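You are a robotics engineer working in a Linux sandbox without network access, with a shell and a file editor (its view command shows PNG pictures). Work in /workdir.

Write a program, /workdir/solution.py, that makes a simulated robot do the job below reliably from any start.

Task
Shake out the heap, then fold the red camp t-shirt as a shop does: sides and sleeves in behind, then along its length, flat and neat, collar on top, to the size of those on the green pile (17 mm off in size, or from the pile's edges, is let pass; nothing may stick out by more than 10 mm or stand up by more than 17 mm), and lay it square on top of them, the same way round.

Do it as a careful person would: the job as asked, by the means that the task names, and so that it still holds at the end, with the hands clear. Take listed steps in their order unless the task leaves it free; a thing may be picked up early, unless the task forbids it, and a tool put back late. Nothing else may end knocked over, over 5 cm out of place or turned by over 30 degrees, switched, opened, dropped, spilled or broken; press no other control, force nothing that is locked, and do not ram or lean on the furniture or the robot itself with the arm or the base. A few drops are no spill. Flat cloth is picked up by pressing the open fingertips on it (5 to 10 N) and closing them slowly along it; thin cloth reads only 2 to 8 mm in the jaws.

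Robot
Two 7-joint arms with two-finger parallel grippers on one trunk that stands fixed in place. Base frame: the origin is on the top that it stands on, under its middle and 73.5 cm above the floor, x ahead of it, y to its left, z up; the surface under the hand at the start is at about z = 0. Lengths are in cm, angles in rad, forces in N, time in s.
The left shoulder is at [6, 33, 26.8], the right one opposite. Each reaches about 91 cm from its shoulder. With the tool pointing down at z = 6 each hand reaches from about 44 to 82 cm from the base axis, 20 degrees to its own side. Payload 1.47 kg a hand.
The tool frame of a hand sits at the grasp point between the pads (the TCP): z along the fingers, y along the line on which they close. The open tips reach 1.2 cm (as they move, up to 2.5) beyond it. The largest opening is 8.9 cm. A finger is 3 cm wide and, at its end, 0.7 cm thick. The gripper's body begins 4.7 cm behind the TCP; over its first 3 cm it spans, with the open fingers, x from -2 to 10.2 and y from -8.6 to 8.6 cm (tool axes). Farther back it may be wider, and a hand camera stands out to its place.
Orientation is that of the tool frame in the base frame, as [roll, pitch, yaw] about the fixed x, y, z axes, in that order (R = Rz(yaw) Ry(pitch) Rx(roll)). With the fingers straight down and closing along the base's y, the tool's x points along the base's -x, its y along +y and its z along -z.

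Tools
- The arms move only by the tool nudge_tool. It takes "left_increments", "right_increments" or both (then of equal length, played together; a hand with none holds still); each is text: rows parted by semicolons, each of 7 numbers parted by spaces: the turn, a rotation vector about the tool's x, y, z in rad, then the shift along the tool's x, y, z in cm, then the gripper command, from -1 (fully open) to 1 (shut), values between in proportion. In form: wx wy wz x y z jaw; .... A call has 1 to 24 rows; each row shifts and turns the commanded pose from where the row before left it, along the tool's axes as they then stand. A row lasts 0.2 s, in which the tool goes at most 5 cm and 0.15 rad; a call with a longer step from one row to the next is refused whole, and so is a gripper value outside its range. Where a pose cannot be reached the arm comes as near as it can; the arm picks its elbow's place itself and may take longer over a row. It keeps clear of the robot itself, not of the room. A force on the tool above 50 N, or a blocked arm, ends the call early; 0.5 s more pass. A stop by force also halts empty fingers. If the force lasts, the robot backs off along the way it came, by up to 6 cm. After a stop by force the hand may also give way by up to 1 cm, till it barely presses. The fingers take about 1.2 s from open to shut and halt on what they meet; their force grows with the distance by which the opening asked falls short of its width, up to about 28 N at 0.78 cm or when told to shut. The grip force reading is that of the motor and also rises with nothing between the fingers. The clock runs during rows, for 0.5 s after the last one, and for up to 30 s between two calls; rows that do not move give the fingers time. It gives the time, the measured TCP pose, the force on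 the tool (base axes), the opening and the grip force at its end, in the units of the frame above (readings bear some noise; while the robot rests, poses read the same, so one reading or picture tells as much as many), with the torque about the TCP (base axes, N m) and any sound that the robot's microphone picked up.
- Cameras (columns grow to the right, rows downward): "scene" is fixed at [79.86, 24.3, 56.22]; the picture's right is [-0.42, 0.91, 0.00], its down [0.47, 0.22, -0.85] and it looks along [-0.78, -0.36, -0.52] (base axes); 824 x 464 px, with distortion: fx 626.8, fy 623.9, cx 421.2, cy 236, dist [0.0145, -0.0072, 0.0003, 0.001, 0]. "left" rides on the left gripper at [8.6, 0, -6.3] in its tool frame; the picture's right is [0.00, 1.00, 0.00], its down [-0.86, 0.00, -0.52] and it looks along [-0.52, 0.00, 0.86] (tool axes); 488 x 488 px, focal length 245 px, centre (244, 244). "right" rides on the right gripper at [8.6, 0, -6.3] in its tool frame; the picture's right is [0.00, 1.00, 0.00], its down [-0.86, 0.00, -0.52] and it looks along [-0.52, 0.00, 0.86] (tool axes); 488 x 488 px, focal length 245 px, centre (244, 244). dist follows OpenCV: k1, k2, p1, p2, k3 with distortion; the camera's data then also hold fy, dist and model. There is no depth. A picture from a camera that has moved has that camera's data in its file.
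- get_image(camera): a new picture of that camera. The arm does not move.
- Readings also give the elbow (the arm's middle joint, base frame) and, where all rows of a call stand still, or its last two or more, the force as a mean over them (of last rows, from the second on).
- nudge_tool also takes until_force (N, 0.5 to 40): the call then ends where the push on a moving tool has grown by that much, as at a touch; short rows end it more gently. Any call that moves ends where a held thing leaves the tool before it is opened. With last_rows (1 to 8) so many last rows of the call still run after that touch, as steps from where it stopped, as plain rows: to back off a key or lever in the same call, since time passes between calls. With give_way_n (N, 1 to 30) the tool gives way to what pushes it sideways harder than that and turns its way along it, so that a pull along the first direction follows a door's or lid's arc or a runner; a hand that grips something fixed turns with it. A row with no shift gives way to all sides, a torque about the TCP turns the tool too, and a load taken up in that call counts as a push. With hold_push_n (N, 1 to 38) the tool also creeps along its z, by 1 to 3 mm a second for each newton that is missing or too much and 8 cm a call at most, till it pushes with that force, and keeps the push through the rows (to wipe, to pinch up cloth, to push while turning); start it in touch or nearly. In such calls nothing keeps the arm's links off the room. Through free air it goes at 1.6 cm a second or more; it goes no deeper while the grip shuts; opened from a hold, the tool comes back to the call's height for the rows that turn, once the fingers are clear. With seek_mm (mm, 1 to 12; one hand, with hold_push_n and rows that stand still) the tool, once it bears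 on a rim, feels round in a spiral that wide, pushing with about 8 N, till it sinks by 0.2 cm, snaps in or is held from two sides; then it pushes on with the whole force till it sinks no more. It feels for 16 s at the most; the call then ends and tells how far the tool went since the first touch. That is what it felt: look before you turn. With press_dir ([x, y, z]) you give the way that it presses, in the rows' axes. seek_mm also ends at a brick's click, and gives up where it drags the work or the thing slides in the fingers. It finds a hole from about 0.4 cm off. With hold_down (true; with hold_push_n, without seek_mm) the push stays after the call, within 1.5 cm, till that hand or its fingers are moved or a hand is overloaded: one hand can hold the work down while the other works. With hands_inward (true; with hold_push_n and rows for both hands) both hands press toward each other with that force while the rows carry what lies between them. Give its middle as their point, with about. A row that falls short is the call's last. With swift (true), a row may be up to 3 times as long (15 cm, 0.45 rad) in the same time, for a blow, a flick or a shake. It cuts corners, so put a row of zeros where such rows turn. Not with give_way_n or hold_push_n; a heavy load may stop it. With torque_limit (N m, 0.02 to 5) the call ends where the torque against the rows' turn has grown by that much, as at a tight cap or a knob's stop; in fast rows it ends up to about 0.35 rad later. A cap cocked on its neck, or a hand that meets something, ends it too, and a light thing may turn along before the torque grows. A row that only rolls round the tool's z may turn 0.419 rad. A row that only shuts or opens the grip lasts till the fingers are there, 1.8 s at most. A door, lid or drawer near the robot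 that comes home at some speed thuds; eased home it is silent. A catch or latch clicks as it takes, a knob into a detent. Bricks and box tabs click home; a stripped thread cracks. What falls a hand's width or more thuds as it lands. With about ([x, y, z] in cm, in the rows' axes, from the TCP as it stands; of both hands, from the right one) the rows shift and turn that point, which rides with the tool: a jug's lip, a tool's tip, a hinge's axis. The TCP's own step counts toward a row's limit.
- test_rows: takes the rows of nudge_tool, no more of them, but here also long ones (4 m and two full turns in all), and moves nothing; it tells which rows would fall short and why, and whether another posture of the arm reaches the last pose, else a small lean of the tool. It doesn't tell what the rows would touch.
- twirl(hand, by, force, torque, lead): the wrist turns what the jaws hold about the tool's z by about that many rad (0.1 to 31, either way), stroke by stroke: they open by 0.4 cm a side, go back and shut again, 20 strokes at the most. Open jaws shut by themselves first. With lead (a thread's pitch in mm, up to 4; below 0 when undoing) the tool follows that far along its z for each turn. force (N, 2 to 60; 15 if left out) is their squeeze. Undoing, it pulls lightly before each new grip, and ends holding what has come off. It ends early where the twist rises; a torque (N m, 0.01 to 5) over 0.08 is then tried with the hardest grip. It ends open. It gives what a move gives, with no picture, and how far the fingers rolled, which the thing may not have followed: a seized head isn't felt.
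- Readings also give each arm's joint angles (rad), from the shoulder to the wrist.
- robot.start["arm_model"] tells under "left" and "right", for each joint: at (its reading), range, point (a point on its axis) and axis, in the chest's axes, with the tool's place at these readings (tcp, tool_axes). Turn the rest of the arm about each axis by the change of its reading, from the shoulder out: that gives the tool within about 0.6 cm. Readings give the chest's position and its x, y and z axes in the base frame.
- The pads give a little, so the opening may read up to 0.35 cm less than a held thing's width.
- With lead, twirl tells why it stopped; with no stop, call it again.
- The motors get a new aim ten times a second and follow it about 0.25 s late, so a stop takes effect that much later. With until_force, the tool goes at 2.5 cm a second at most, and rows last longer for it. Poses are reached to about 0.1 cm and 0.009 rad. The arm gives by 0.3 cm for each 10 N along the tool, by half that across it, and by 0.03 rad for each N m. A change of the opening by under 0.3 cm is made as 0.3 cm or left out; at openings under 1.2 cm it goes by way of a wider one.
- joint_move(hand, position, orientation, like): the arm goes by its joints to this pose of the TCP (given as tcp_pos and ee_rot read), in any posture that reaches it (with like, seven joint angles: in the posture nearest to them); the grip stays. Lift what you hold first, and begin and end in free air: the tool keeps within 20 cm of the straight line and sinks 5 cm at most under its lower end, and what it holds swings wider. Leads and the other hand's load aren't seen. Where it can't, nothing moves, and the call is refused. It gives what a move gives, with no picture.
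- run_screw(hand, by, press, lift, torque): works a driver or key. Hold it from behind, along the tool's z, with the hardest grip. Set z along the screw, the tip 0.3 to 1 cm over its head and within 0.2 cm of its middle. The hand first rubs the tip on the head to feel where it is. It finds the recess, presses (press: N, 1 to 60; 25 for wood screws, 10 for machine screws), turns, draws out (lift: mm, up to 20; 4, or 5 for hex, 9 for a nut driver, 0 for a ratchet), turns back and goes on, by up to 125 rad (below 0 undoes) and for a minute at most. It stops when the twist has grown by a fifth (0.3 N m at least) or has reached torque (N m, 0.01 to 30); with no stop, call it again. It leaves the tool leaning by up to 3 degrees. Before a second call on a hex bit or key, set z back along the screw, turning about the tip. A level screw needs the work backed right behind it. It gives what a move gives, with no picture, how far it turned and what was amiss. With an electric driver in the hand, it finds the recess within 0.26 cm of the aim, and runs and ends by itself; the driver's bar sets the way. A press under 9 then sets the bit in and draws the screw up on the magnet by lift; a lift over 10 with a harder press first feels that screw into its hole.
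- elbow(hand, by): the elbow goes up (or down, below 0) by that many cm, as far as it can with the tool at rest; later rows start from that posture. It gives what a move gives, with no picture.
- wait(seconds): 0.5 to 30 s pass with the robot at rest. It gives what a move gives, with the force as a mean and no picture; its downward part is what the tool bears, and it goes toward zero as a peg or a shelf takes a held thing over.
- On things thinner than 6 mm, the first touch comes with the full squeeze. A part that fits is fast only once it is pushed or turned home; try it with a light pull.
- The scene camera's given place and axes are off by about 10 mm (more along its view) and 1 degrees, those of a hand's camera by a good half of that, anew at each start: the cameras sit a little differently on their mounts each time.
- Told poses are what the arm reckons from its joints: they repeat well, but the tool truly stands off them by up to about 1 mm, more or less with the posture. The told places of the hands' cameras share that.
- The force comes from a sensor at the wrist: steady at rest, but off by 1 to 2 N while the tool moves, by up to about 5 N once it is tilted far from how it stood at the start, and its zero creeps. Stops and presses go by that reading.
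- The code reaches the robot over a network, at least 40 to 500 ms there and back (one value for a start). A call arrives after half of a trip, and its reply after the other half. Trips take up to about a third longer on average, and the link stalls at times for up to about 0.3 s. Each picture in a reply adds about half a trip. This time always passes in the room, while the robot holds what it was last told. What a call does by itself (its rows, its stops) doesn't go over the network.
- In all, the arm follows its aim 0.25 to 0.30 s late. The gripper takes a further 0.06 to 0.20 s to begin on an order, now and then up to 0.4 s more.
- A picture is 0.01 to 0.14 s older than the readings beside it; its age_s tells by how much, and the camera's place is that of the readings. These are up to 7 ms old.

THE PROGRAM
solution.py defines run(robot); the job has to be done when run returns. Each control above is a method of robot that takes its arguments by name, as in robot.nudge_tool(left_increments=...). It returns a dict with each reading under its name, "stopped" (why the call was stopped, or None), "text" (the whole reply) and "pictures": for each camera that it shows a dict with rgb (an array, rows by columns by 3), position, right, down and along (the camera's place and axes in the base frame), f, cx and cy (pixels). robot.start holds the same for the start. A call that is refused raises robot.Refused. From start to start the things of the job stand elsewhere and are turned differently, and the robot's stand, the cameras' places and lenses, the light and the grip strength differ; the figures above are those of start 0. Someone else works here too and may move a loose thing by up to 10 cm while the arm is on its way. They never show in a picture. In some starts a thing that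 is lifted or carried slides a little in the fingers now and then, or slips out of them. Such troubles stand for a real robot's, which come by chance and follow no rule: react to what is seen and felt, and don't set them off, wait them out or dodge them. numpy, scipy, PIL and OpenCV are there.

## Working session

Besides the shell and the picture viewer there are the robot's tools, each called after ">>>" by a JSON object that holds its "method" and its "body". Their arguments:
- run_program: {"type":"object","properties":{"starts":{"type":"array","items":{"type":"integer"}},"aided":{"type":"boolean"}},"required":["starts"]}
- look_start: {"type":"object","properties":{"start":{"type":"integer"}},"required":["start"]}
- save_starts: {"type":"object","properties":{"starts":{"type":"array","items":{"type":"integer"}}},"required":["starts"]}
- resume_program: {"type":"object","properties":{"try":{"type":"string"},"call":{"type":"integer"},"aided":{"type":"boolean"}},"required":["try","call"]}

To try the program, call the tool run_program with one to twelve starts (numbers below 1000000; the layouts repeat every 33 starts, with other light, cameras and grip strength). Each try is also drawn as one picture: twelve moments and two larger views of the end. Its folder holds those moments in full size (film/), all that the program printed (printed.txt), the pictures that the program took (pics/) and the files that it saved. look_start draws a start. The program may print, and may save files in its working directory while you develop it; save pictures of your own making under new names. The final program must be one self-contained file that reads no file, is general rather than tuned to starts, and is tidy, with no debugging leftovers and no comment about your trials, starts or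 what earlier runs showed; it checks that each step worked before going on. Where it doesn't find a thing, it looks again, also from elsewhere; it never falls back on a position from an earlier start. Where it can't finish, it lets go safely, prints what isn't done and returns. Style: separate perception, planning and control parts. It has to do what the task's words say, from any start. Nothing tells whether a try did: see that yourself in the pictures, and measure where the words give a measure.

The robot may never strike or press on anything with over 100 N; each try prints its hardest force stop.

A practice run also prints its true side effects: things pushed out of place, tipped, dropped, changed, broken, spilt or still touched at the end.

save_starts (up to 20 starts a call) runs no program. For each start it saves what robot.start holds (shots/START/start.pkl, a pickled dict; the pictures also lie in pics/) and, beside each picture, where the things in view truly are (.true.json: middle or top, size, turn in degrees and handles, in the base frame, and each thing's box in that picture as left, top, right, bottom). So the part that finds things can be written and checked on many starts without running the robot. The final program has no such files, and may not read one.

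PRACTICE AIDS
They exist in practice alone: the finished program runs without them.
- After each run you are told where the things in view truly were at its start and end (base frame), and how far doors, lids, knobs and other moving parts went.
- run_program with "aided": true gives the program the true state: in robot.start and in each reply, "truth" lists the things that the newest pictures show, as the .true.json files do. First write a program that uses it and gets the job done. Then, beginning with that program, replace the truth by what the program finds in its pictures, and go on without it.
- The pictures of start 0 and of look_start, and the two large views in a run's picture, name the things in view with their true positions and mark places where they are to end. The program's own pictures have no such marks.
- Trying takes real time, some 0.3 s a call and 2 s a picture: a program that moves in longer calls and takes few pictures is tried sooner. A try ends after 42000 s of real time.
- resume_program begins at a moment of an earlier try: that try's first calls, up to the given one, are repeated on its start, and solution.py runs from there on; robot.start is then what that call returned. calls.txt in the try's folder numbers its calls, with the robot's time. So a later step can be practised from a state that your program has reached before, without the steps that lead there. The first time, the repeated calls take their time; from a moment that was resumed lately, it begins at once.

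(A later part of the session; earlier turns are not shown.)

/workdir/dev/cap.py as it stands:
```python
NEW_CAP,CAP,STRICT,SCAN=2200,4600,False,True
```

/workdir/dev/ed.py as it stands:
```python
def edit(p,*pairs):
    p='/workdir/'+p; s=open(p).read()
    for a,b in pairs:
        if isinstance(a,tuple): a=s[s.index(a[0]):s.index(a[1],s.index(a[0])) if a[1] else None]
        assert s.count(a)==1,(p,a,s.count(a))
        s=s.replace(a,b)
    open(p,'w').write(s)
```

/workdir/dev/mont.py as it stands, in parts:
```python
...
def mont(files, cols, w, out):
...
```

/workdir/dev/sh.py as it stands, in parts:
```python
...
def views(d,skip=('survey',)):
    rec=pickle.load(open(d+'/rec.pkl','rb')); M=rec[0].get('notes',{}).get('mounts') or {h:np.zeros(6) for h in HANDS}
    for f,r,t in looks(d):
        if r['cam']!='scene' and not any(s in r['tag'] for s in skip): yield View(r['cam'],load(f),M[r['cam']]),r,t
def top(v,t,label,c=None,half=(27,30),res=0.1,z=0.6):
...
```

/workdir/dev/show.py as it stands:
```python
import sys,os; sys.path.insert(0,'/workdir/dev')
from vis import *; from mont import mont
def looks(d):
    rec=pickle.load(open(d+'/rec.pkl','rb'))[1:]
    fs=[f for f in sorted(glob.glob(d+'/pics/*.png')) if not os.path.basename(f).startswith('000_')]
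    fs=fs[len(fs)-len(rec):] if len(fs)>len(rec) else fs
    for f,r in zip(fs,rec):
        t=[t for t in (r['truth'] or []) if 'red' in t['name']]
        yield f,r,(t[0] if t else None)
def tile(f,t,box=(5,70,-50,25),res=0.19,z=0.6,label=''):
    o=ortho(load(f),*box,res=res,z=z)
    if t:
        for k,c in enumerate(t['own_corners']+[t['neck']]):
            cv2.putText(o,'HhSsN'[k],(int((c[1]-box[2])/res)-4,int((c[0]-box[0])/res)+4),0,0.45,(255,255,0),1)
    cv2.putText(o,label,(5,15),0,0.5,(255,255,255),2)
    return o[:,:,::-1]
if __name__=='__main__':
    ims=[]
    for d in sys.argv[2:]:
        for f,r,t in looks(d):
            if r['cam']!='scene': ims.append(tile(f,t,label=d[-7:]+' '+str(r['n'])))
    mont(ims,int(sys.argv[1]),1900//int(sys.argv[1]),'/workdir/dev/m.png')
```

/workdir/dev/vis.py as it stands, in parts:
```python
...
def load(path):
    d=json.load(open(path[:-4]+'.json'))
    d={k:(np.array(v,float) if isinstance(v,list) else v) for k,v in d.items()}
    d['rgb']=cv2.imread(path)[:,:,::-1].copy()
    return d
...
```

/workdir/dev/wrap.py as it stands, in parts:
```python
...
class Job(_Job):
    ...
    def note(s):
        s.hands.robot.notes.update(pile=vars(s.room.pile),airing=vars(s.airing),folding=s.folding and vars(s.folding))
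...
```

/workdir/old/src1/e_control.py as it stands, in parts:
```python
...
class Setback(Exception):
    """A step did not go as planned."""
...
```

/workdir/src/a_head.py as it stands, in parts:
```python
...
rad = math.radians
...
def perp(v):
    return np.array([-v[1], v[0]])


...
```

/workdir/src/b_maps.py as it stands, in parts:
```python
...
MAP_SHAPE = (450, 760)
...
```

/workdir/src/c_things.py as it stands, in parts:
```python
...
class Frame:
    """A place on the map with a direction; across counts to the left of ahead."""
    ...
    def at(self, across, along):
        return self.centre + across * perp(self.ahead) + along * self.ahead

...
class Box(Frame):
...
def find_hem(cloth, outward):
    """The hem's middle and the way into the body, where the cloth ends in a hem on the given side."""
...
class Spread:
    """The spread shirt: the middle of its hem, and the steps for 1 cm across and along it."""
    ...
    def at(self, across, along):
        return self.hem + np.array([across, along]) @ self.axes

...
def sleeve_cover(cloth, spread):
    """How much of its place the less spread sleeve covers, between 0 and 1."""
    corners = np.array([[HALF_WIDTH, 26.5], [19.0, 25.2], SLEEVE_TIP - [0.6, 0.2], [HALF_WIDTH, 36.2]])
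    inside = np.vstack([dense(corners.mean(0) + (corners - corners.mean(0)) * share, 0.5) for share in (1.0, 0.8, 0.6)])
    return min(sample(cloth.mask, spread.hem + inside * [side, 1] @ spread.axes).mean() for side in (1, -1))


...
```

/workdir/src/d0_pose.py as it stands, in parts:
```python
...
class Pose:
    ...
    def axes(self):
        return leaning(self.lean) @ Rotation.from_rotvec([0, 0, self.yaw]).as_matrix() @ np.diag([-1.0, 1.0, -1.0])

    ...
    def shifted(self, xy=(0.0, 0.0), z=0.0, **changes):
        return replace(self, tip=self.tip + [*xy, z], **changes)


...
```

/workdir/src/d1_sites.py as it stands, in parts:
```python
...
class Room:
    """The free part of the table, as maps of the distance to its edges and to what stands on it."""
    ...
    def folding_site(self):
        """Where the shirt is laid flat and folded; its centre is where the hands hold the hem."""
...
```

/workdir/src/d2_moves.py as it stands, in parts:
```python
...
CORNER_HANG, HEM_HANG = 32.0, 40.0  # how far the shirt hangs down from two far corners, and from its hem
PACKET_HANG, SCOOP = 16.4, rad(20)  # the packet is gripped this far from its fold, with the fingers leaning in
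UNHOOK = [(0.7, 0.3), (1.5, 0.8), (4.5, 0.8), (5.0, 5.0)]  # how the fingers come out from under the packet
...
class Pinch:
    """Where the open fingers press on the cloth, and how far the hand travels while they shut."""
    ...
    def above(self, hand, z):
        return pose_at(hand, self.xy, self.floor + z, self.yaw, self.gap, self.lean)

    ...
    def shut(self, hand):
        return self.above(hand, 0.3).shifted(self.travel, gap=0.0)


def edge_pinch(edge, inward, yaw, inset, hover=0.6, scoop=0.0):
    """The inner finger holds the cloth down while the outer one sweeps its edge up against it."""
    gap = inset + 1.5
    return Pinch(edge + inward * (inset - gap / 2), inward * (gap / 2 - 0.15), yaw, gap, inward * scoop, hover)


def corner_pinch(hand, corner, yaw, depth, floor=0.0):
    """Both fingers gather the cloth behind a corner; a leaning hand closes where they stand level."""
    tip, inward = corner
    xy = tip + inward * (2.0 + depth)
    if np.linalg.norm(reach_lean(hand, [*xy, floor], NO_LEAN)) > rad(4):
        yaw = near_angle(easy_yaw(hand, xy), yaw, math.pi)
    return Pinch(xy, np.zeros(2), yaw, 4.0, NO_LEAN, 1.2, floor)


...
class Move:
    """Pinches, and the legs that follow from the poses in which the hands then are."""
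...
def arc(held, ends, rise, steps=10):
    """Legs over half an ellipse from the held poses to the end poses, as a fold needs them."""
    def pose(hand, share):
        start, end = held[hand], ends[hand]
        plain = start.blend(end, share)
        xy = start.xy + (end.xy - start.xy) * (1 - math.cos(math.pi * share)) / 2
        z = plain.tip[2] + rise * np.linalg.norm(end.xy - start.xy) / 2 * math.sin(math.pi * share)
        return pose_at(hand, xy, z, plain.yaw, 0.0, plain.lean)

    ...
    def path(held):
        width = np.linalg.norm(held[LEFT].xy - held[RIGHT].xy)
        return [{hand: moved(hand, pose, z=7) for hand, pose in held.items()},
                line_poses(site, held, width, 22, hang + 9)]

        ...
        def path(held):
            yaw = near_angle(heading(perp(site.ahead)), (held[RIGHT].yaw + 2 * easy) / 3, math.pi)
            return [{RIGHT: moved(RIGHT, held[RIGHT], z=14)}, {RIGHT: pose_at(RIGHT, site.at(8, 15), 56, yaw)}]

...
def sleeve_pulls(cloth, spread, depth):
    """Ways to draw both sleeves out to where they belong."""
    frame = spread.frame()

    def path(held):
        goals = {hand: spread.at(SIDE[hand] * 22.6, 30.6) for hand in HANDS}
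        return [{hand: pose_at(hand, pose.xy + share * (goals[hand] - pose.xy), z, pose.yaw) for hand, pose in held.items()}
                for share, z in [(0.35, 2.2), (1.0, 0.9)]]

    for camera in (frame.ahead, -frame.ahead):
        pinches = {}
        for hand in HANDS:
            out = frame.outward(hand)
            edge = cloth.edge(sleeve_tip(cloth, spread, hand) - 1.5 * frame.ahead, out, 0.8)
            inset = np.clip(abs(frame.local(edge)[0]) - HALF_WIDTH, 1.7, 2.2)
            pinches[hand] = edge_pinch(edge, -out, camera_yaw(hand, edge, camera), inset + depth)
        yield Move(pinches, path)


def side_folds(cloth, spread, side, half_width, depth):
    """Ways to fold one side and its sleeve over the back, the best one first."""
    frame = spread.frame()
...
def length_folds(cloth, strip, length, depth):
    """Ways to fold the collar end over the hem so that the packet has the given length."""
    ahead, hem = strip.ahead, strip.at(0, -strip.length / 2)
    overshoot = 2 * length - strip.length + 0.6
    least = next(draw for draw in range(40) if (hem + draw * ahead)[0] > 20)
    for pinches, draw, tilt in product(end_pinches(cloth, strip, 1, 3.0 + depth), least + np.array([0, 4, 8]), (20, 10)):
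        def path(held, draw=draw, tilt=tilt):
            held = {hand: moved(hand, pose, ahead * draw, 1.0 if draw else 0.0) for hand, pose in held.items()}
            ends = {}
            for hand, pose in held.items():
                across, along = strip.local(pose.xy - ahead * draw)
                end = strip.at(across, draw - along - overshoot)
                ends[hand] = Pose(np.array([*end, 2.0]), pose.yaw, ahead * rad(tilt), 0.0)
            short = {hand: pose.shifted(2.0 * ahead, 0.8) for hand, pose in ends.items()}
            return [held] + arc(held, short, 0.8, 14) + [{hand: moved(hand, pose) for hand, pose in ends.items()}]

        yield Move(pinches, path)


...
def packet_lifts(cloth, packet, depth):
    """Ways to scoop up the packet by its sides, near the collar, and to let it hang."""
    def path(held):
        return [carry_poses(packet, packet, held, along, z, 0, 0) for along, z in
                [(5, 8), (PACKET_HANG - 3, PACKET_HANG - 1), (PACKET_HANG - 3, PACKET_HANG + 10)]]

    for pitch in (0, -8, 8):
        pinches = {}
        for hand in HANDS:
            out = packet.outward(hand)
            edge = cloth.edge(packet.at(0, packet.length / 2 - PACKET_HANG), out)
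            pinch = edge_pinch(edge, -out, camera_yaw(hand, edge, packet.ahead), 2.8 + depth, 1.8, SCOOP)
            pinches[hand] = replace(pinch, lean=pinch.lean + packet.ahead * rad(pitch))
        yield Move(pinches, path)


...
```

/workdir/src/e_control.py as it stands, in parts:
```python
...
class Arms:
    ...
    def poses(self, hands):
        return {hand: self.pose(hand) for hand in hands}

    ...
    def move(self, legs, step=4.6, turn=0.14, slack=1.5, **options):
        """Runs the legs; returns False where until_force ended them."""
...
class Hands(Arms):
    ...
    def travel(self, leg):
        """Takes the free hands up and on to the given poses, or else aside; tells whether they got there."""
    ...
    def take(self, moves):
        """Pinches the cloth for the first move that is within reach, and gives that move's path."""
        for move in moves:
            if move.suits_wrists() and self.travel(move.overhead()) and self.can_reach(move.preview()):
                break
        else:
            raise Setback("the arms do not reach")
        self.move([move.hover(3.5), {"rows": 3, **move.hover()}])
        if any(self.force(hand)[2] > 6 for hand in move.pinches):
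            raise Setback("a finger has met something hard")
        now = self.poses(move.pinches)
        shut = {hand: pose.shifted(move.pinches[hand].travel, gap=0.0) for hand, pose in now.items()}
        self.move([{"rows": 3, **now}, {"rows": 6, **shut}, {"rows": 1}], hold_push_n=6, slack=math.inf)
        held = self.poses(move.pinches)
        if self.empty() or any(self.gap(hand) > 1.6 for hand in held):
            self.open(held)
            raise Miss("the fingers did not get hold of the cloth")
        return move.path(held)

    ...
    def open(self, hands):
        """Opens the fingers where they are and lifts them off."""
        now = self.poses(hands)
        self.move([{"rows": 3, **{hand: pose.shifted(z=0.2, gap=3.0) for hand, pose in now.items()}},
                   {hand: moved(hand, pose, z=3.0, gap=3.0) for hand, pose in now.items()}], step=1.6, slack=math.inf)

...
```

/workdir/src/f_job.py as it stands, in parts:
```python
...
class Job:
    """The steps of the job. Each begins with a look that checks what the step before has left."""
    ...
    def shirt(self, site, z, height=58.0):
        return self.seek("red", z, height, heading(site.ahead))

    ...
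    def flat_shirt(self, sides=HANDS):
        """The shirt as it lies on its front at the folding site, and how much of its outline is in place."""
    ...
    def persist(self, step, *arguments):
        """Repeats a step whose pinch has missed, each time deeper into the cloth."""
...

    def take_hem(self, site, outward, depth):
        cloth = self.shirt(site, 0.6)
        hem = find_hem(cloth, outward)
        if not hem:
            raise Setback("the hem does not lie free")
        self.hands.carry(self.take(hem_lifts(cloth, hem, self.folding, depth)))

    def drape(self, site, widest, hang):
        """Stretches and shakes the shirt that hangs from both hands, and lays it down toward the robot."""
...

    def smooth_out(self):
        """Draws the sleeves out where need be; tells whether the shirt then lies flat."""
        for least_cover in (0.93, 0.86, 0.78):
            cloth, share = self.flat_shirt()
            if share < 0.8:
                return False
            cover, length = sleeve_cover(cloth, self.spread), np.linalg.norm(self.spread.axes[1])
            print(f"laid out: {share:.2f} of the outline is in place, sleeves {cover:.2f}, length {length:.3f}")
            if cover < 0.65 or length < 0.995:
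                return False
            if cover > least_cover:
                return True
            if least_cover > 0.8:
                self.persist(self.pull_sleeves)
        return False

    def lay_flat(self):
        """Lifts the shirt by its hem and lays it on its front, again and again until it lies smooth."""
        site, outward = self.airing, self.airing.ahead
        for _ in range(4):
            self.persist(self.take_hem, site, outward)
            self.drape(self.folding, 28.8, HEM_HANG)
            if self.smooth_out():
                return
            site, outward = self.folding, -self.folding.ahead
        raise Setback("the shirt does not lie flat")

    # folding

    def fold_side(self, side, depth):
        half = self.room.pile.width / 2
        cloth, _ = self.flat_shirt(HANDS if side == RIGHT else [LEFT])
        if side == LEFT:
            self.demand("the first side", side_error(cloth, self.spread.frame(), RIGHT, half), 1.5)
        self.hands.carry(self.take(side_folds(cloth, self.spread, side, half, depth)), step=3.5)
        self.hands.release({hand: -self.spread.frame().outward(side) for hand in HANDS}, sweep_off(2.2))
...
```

View /workdir/dev/m.png

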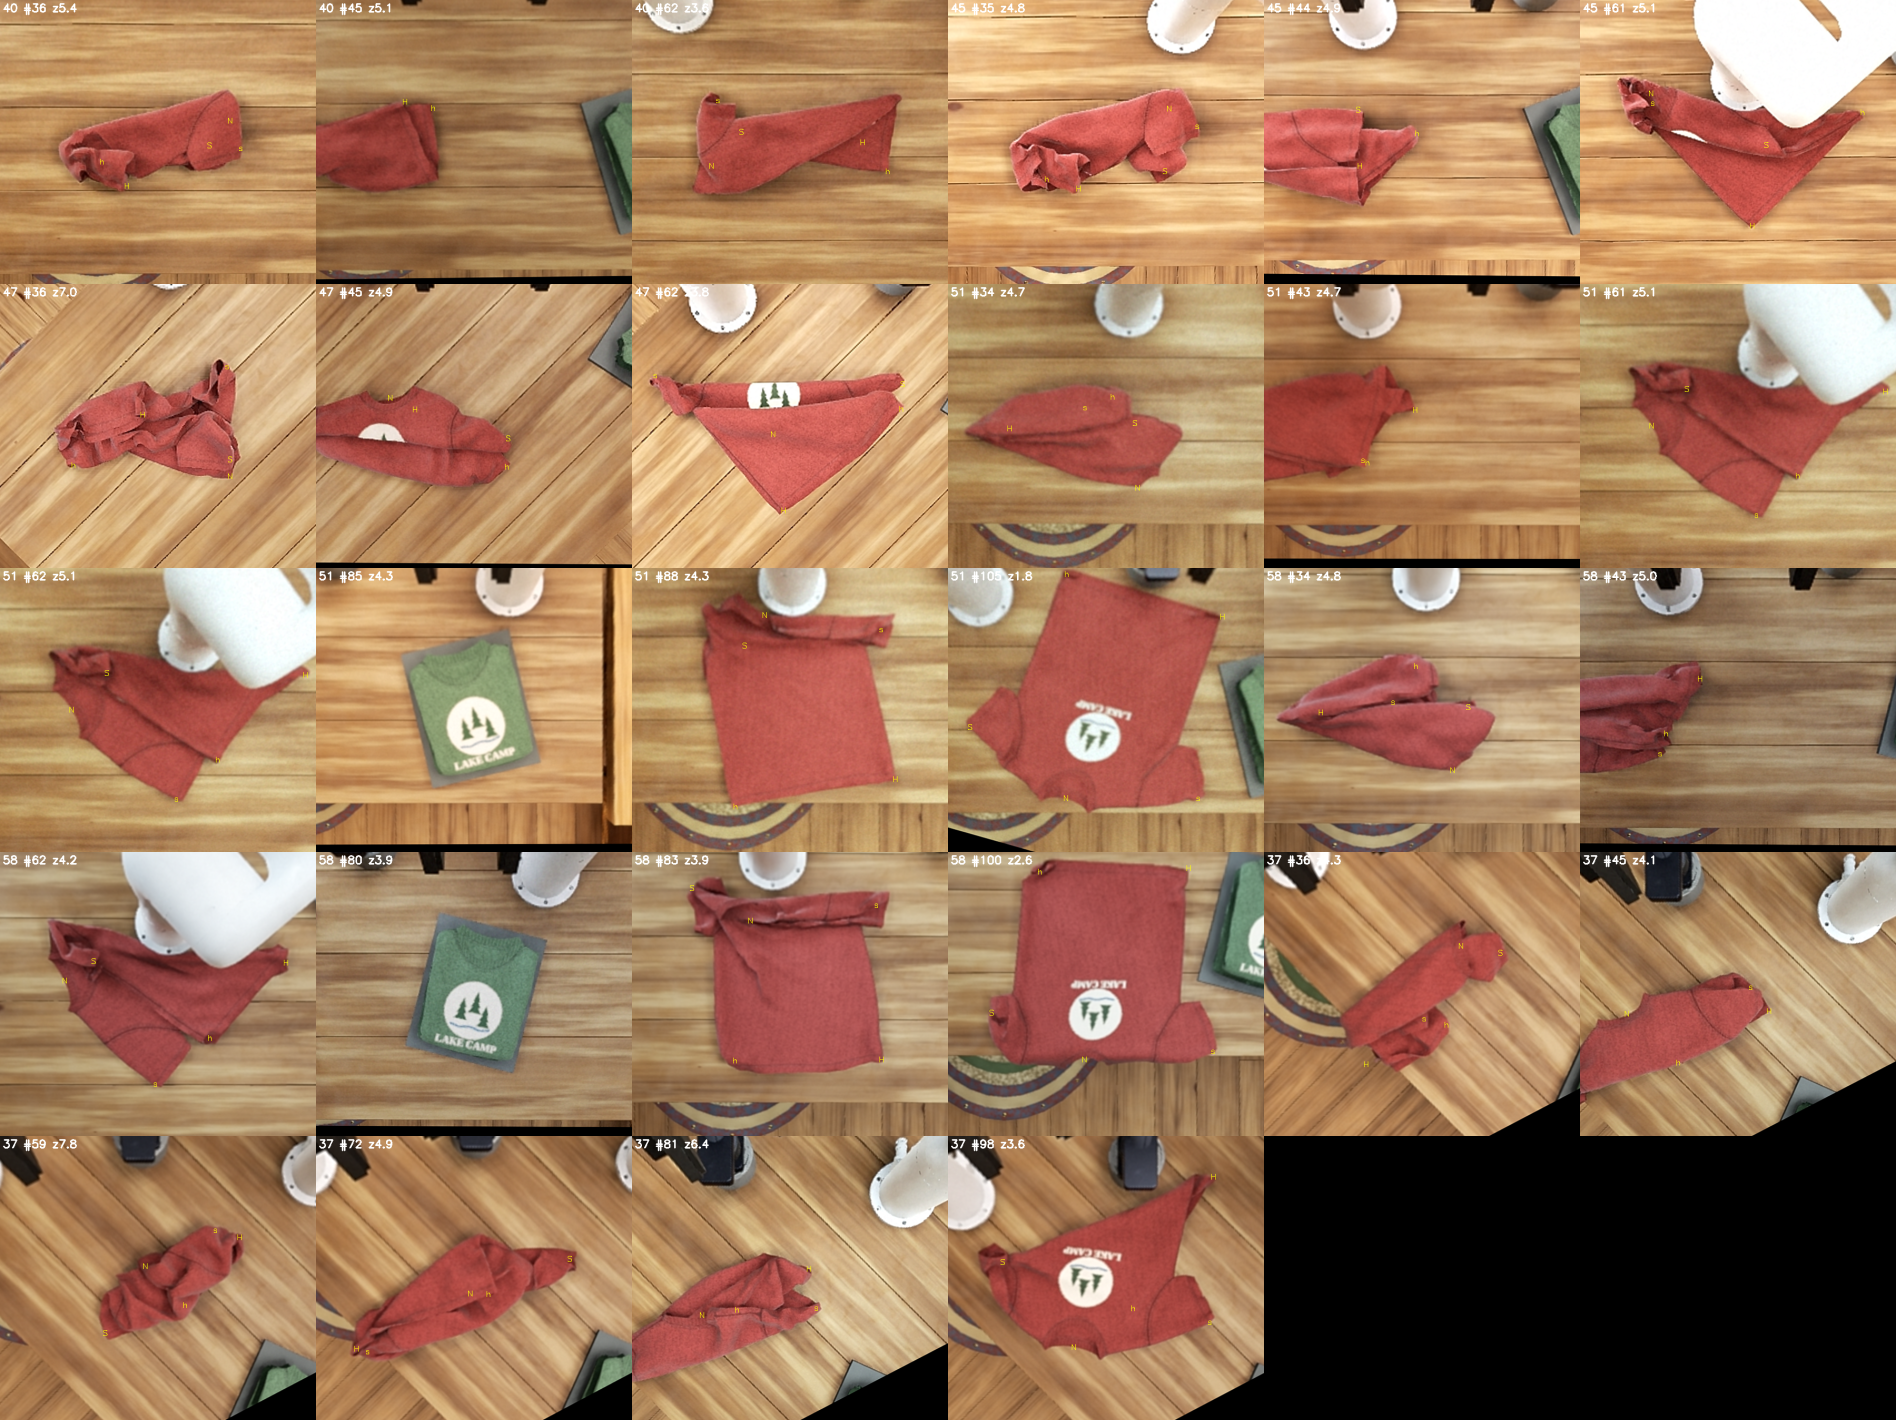

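```bash
cd /workdir; cat dev/r1.py; cat dev/mkl.py | head -30; ls runs/032_start62/pics | tail -22; python3 - <<'E'
import sys; sys.path.insert(0,'/workdir/dev')
from sh import *
ims=[]
for d,ns in (('032_start62',(158,174)),('031_start35',(152,168))):
    for v,r,t in views('/workdir/runs/'+d):
        if r['n'] in ns:
            im=top(v,t,str(r['n']),half=(15,15),res=0.033,z=6.6 if t['top_z']>6.5 else 1.8)
            g=im[...,2].astype(np.float32); g=np.clip((g-np.median(g[300:600,200:700]))*2.5+128,0,255).astype(np.uint8); ims.append(cv2.cvtColor(g,cv2.COLOR_GRAY2BGR))
mont(ims,2,800,'/workdir/dev/m.png')
E
```

```text
import re,json
def run(robot):
    A=Arms(robot); R,L="right","left"
    A.move([{R:P(R,[38,-25,25],rad(-180),3),L:P(L,[30,50,30],rad(200),3)}])
    out={}
    for lean in (0,20):
      for yaw in range(0,-361,-45):
        for y in range(-48,13,4):
            cur=A.measured(R,A.aim[R]); ps=[cur]
            xs=list(range(30,-6,-2))
            def at(x,z):
                d=unit(SHOULDER[R]-[x,y])
                return Pose(np.array([x,y,z],float),rad(yaw),d*rad(lean),3)
            a=at(32,10); ps+=[cur.blend(a,0.5),a]+[at(x,2.7) for x in xs]
            t=robot.test_rows(right_increments=";".join(A.row(p,q) for p,q in zip(ps,ps[1:])))
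            out[f"{lean} {yaw} {y}"]=t["text"]
    json.dump(out,open("reach.json","w")); print({k:v for k,v in t.items() if k!="text"})
from sh import *
S=pickle.load(open('/workdir/dev/survey.pkl','rb')); L={}
for d in sorted(glob.glob('/workdir/runs/02[45]_*'))+['/workdir/'+k for k in S]:
    if d.endswith('025_start22'): continue
    n=int(d.split('start')[-1]); rec=pickle.load(open(d+'/rec.pkl','rb'))
    if d[9:] in S: M,T=S[d[9:]]
    else: M=rec[0]['notes']['mounts']; T=np.unpackbits(rec[0]['notes']['table']).reshape(MAP_SHAPE)>0
    for r in rec:
        for t in r.get('truth') or []:
            if 'green' in t['name'] and t['centre'][2]>3: P=t
            if 'red' in t['name']: H=t
    L[n]=dict(table=np.packbits(T),pile=(np.array(P['centre'][:2]),direction(rad(P['yaw']+90)),18.9,22.9),heap=H['centre'][:2],mounts=M)
    if d[9:] not in S:
        v=[v for v,r,t in views(d)][-1]; B=find_pile(v,T)
        print(n,B and ((B.centre-L[n]['pile'][0]).round(1),round(math.degrees(heading(B.up))%360-P['yaw']-90,1),round(B.width,1),round(B.length,1)))
pickle.dump(L,open('/workdir/dev/layouts.pkl','wb'))
ims=[]
for n,l in sorted(L.items()):
    if f'runs/011_start{n}' in S: continue
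    T=np.unpackbits(l['table']).reshape(MAP_SHAPE)>0; im=np.zeros(MAP_SHAPE+(3,),np.uint8); im[T]=(90,140,180); B=Box(*l['pile']); im[B.mask()]=(60,160,60)
    cv2.line(im,tuple(to_cell(B.centre).astype(int)),tuple(to_cell(B.at(0,11)).astype(int)),(255,255,255),3)
    for h in HANDS:
        for r in (6,18.5,72.5): cv2.circle(im,tuple(to_cell(SHOULDER[h]).astype(int)),int(r/CELL),(255,255,255),1)
    cv2.circle(im,tuple(to_cell(l['heap']).astype(int)),45,(40,40,200),2); cv2.putText(im,str(n),(600,430),0,1.8,(0,255,255),3); ims.append(im)
mont(ims,5,380,'/workdir/dev/m.png')
145_right.json
145_right.png
160_right.json
160_right.png
174_right.json
174_right.png
175_right.json
175_right.png
192_left.json
192_left.png
196_right.json
196_right.png
213_left.json
213_left.png
256_left.json
256_left.png
258_left.json
258_left.png
260_left.json
260_left.png
262_left.json
262_left.png
```

View /workdir/dev/m.png

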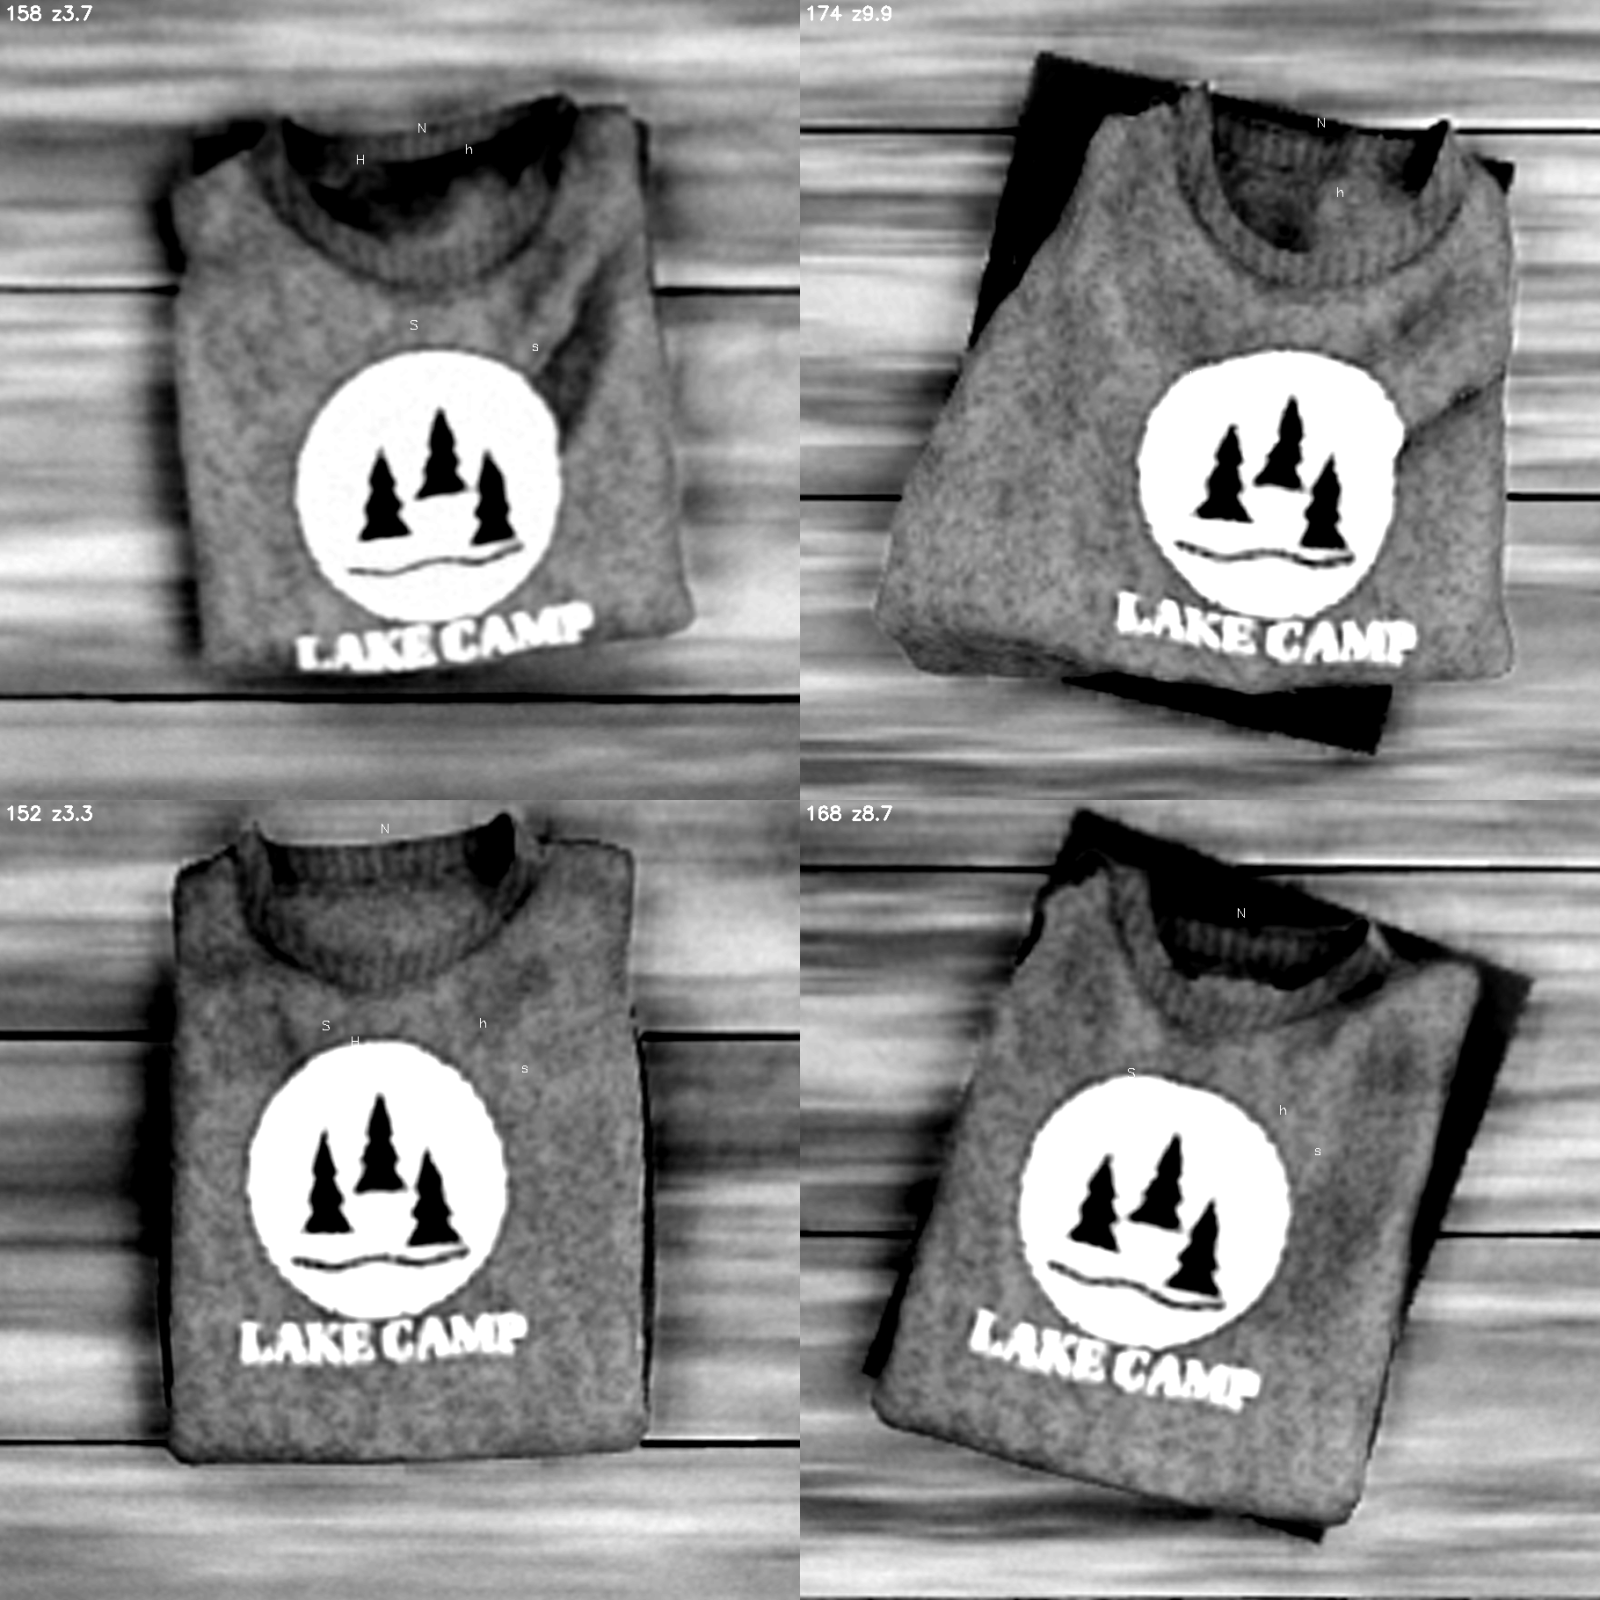

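```bash
cd /workdir; cp -r src old/src_032; cat > dev/mkres.py <<'E'
"mkres.py RUN CALL 'steps': writes dev/res.py, which goes on from a call of an earlier run"
import sys,base64,zlib; sys.path.insert(0,'/workdir/dev')
from sh import *
d='/workdir/runs/'+sys.argv[1].replace('_','_start'); N=pickle.load(open(d+'/rec.pkl','rb'))[0]['notes']
data=dict(mounts={h:list(map(float,m)) for h,m in N['mounts'].items()},table=base64.b64encode(zlib.compress(N['table'].tobytes())).decode(),
  **{k:{a:np.asarray(b).tolist() for a,b in N[k].items()} for k in('pile','airing','folding') if N.get(k)})
open('/workdir/dev/res.py','w').write(f'''
import base64,zlib
_D={data!r}
def _run(robot):
    j=Job(robot); A=lambda d:[np.array(v) if isinstance(v,list) else v for v in d.values()]
    j.mounts={{h:np.array(m) for h,m in _D["mounts"].items()}}
    j.table=np.unpackbits(np.frombuffer(zlib.decompress(base64.b64decode(_D["table"])),np.uint8)).reshape(MAP_SHAPE)>0
    robot.notes.update(mounts=j.mounts,table=np.packbits(j.table))
    p=A(_D["pile"]); j.room=Room(j.table,Box(p[0],p[1],18.7,22.65)); j.airing=Frame(*A(_D["airing"])); j.folding=Frame(*A(_D["folding"])) if "folding" in _D else j.room.folding_site()
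    j.places=dict(red=j.folding.at(0,20),green=p[0]); j.note(); j.seen=0
    def flat(): j.spread=Spread(j.folding.at(0,-2),np.array([perp(j.folding.ahead),j.folding.ahead]))
    try:
        {sys.argv[2]}
    except Setback as e: print("SETBACK",e)
''')
E
python3 - <<'E'
import sys; sys.path.insert(0,'dev')
from ed import edit
edit('src/d2_moves.py',
 ("PACKET_HANG, SCOOP = 16.4, rad(20)","PACKET_HANG, SCOOP = 16.0, rad(22)"),
 ("    return Pinch(edge + inward * (inset - gap / 2), inward * (gap / 2 - 0.15), yaw, gap, inward * scoop, hover)",
  "    travel = np.array([*inward * (gap / 2 - 0.15), -0.3 * gap * math.sin(scoop)])\n"
  "    return Pinch(edge + inward * (inset - gap / 2), travel, yaw, gap, inward * scoop, hover)"),
 ("Pinch(xy, np.zeros(2), yaw","Pinch(xy, np.zeros(3), yaw"),
 ("        return self.above(hand, 0.3).shifted(self.travel, gap=0.0)","        return self.above(hand, 0.3).shifted(self.travel[:2], gap=0.0)"),
 ("strip.length + 0.6","strip.length + 3.6"),
 ("np.array([*end, 2.0])","np.array([*end, 1.6])"),
 (("            short = {hand","\n        yield Move(pinches, path)\n\n\ndef carry_poses"),"            return [held] + arc(held, ends, 0.85, 14)\n"),
 ("2.8 + depth, 1.8, SCOOP","3.1 + depth, 1.5, SCOOP"),
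 ("(hem + draw * ahead)[0] > 20)","(hem + draw * ahead)[0] > 22)"))
edit('src/e_control.py',
 (("        shut = {hand: pose.shifted(move","        held = self.poses(move.pinches)"),
'''        shut = {hand: replace(pose, tip=pose.tip + move.pinches[hand].travel, gap=0.0) for hand, pose in now.items()}
        self.move([{"rows": 5, **now}, {"rows": 6, **shut}, {"rows": 1}], hold_push_n=7, slack=math.inf)
'''))
edit('src/f_job.py',
 (("    def smooth_out(self):","    # folding"),
'''    def smooth_out(self):
        """Draws the sleeves out where need be; tells whether the shirt then lies flat."""
        for least_cover in (0.93, 0.86, 0.8):
            cloth, share = self.flat_shirt()
            if share < 0.8:
                return False
            cover, length = sleeve_cover(cloth, self.spread), np.linalg.norm(self.spread.axes[1])
            print(f"laid out: {share:.2f} of the outline is in place, sleeves {cover:.2f}, length {length:.3f}")
            if length < 0.995:
                return False
            if cover > least_cover:
                return True
            if least_cover > 0.8:
                self.persist(self.pull_sleeves)
        return False

    def lay_flat(self):
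        self.persist(self.take_hem)
        self.drape(self.folding, 28.8, HEM_HANG)
        if not self.smooth_out():
            raise Setback("the shirt does not lie flat")

'''),
 (("    def take_hem(self, site, outward, depth):","        if not hem:"),
'''    def take_hem(self, depth):
        cloth = self.shirt(self.airing, 0.6)
        hem = find_hem(cloth, self.airing.ahead)
'''))
E
python3 dev/mkres.py 032_62 'flat(); j.persist(j.fold_length); j.persist(j.stack); j.inspect()'
echo "NEW_CAP,CAP,STRICT,SCAN=2200,46000,False,False" > dev/cap.py
./mk.sh dev/spy.py dev/wrap.py dev/cap.py;  cd /tmp/m; python3 /workdir/dev/mock.py 29; grep '##' log.txt | tail -4; cd /workdir; ./mk.sh dev/spy.py dev/wrap.py dev/cap.py dev/res.py; sed -n '137,142p' runs/032_start62/calls.txt | cut -c1-150
```

```text
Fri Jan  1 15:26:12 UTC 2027
## the size: 0.9 cm off
## an edge: 0.1 cm off
## the place on the pile: 0.9 cm off
## The red shirt lies folded on the green pile.
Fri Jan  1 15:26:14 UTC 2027
137 295.2 s joint_move
138 298.4 s joint_move
139 298.6 s get_image
140 299.1 s get_image
141 301.5 s joint_move
142 304.8 s joint_move
```

```bash
cd /workdir && ls && wc -l src/*.py && cat dev/cap.py && cat dev/res.py | head -60
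```

```text
__pycache__
dev
mk.sh
old
pics
runs
shots
solution.py
src
start0
   72 src/a_head.py
  218 src/b_maps.py
  204 src/c_things.py
  103 src/d0_pose.py
   76 src/d1_sites.py
  303 src/d2_moves.py
  199 src/e_control.py
  298 src/f_job.py
 1473 total
NEW_CAP,CAP,STRICT,SCAN=2200,46000,False,False

import base64,zlib
_D={'mounts': {'left': [-0.001374083728291488, -0.0031882637430477455, 0.0018945191179574334, 0.4118127739274066, 0.07711698978629607, -0.4132300029755657], 'right': [-0.0035909651724899978, 0.006828488710343239, -0.0037124808513031493, 0.009640957895669232, -0.2816968546633725, 0.09437726868153623]}, 'table': 'eJztzLERABAABLB39t/JKMbQUTpqnWSAJIc6n2rR6/V6vV6v1+v1W7/6otfr9Xq9Xq/X6/V6vV6v1+v1er1er9fr9Xq9Xq/X6/V6vV6v1+v1er1er9fr9Xq9Xq/X6/V6vV6v1+v1er1er9fr9Xq9Xq/X6/V6vV6v1+v1er1er9fr9Xq9Xq/X6/V6vV6v1+v1er1er9fr9Xq9Xq/X6z/sRwAAAAAA4I0FWIiIsQ==', 'pile': {'centre': [52.85236868446313, 46.45728806832689], 'ahead': [0.9746033167516044, -0.22393832851205256], 'width': 18.69613012684739, 'length': 22.679430284794204}, 'airing': {'centre': [27.0, -4.0], 'ahead': [1.0, 0.0]}, 'folding': {'centre': [21.0, -2.0], 'ahead': [1.0, 0.0]}}
def _run(robot):
    j=Job(robot); A=lambda d:[np.array(v) if isinstance(v,list) else v for v in d.values()]
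    j.mounts={h:np.array(m) for h,m in _D["mounts"].items()}
    j.table=np.unpackbits(np.frombuffer(zlib.decompress(base64.b64decode(_D["table"])),np.uint8)).reshape(MAP_SHAPE)>0
    robot.notes.update(mounts=j.mounts,table=np.packbits(j.table))
    p=A(_D["pile"]); j.room=Room(j.table,Box(p[0],p[1],18.7,22.65)); j.airing=Frame(*A(_D["airing"])); j.folding=Frame(*A(_D["folding"])) if "folding" in _D else j.room.folding_site()
    j.places=dict(red=j.folding.at(0,20),green=p[0]); j.note(); j.seen=0
    def flat(): j.spread=Spread(j.folding.at(0,-2),np.array([perp(j.folding.ahead),j.folding.ahead]))
    try:
        flat(); j.persist(j.fold_length); j.persist(j.stack); j.inspect()
    except Setback as e: print("SETBACK",e)
```

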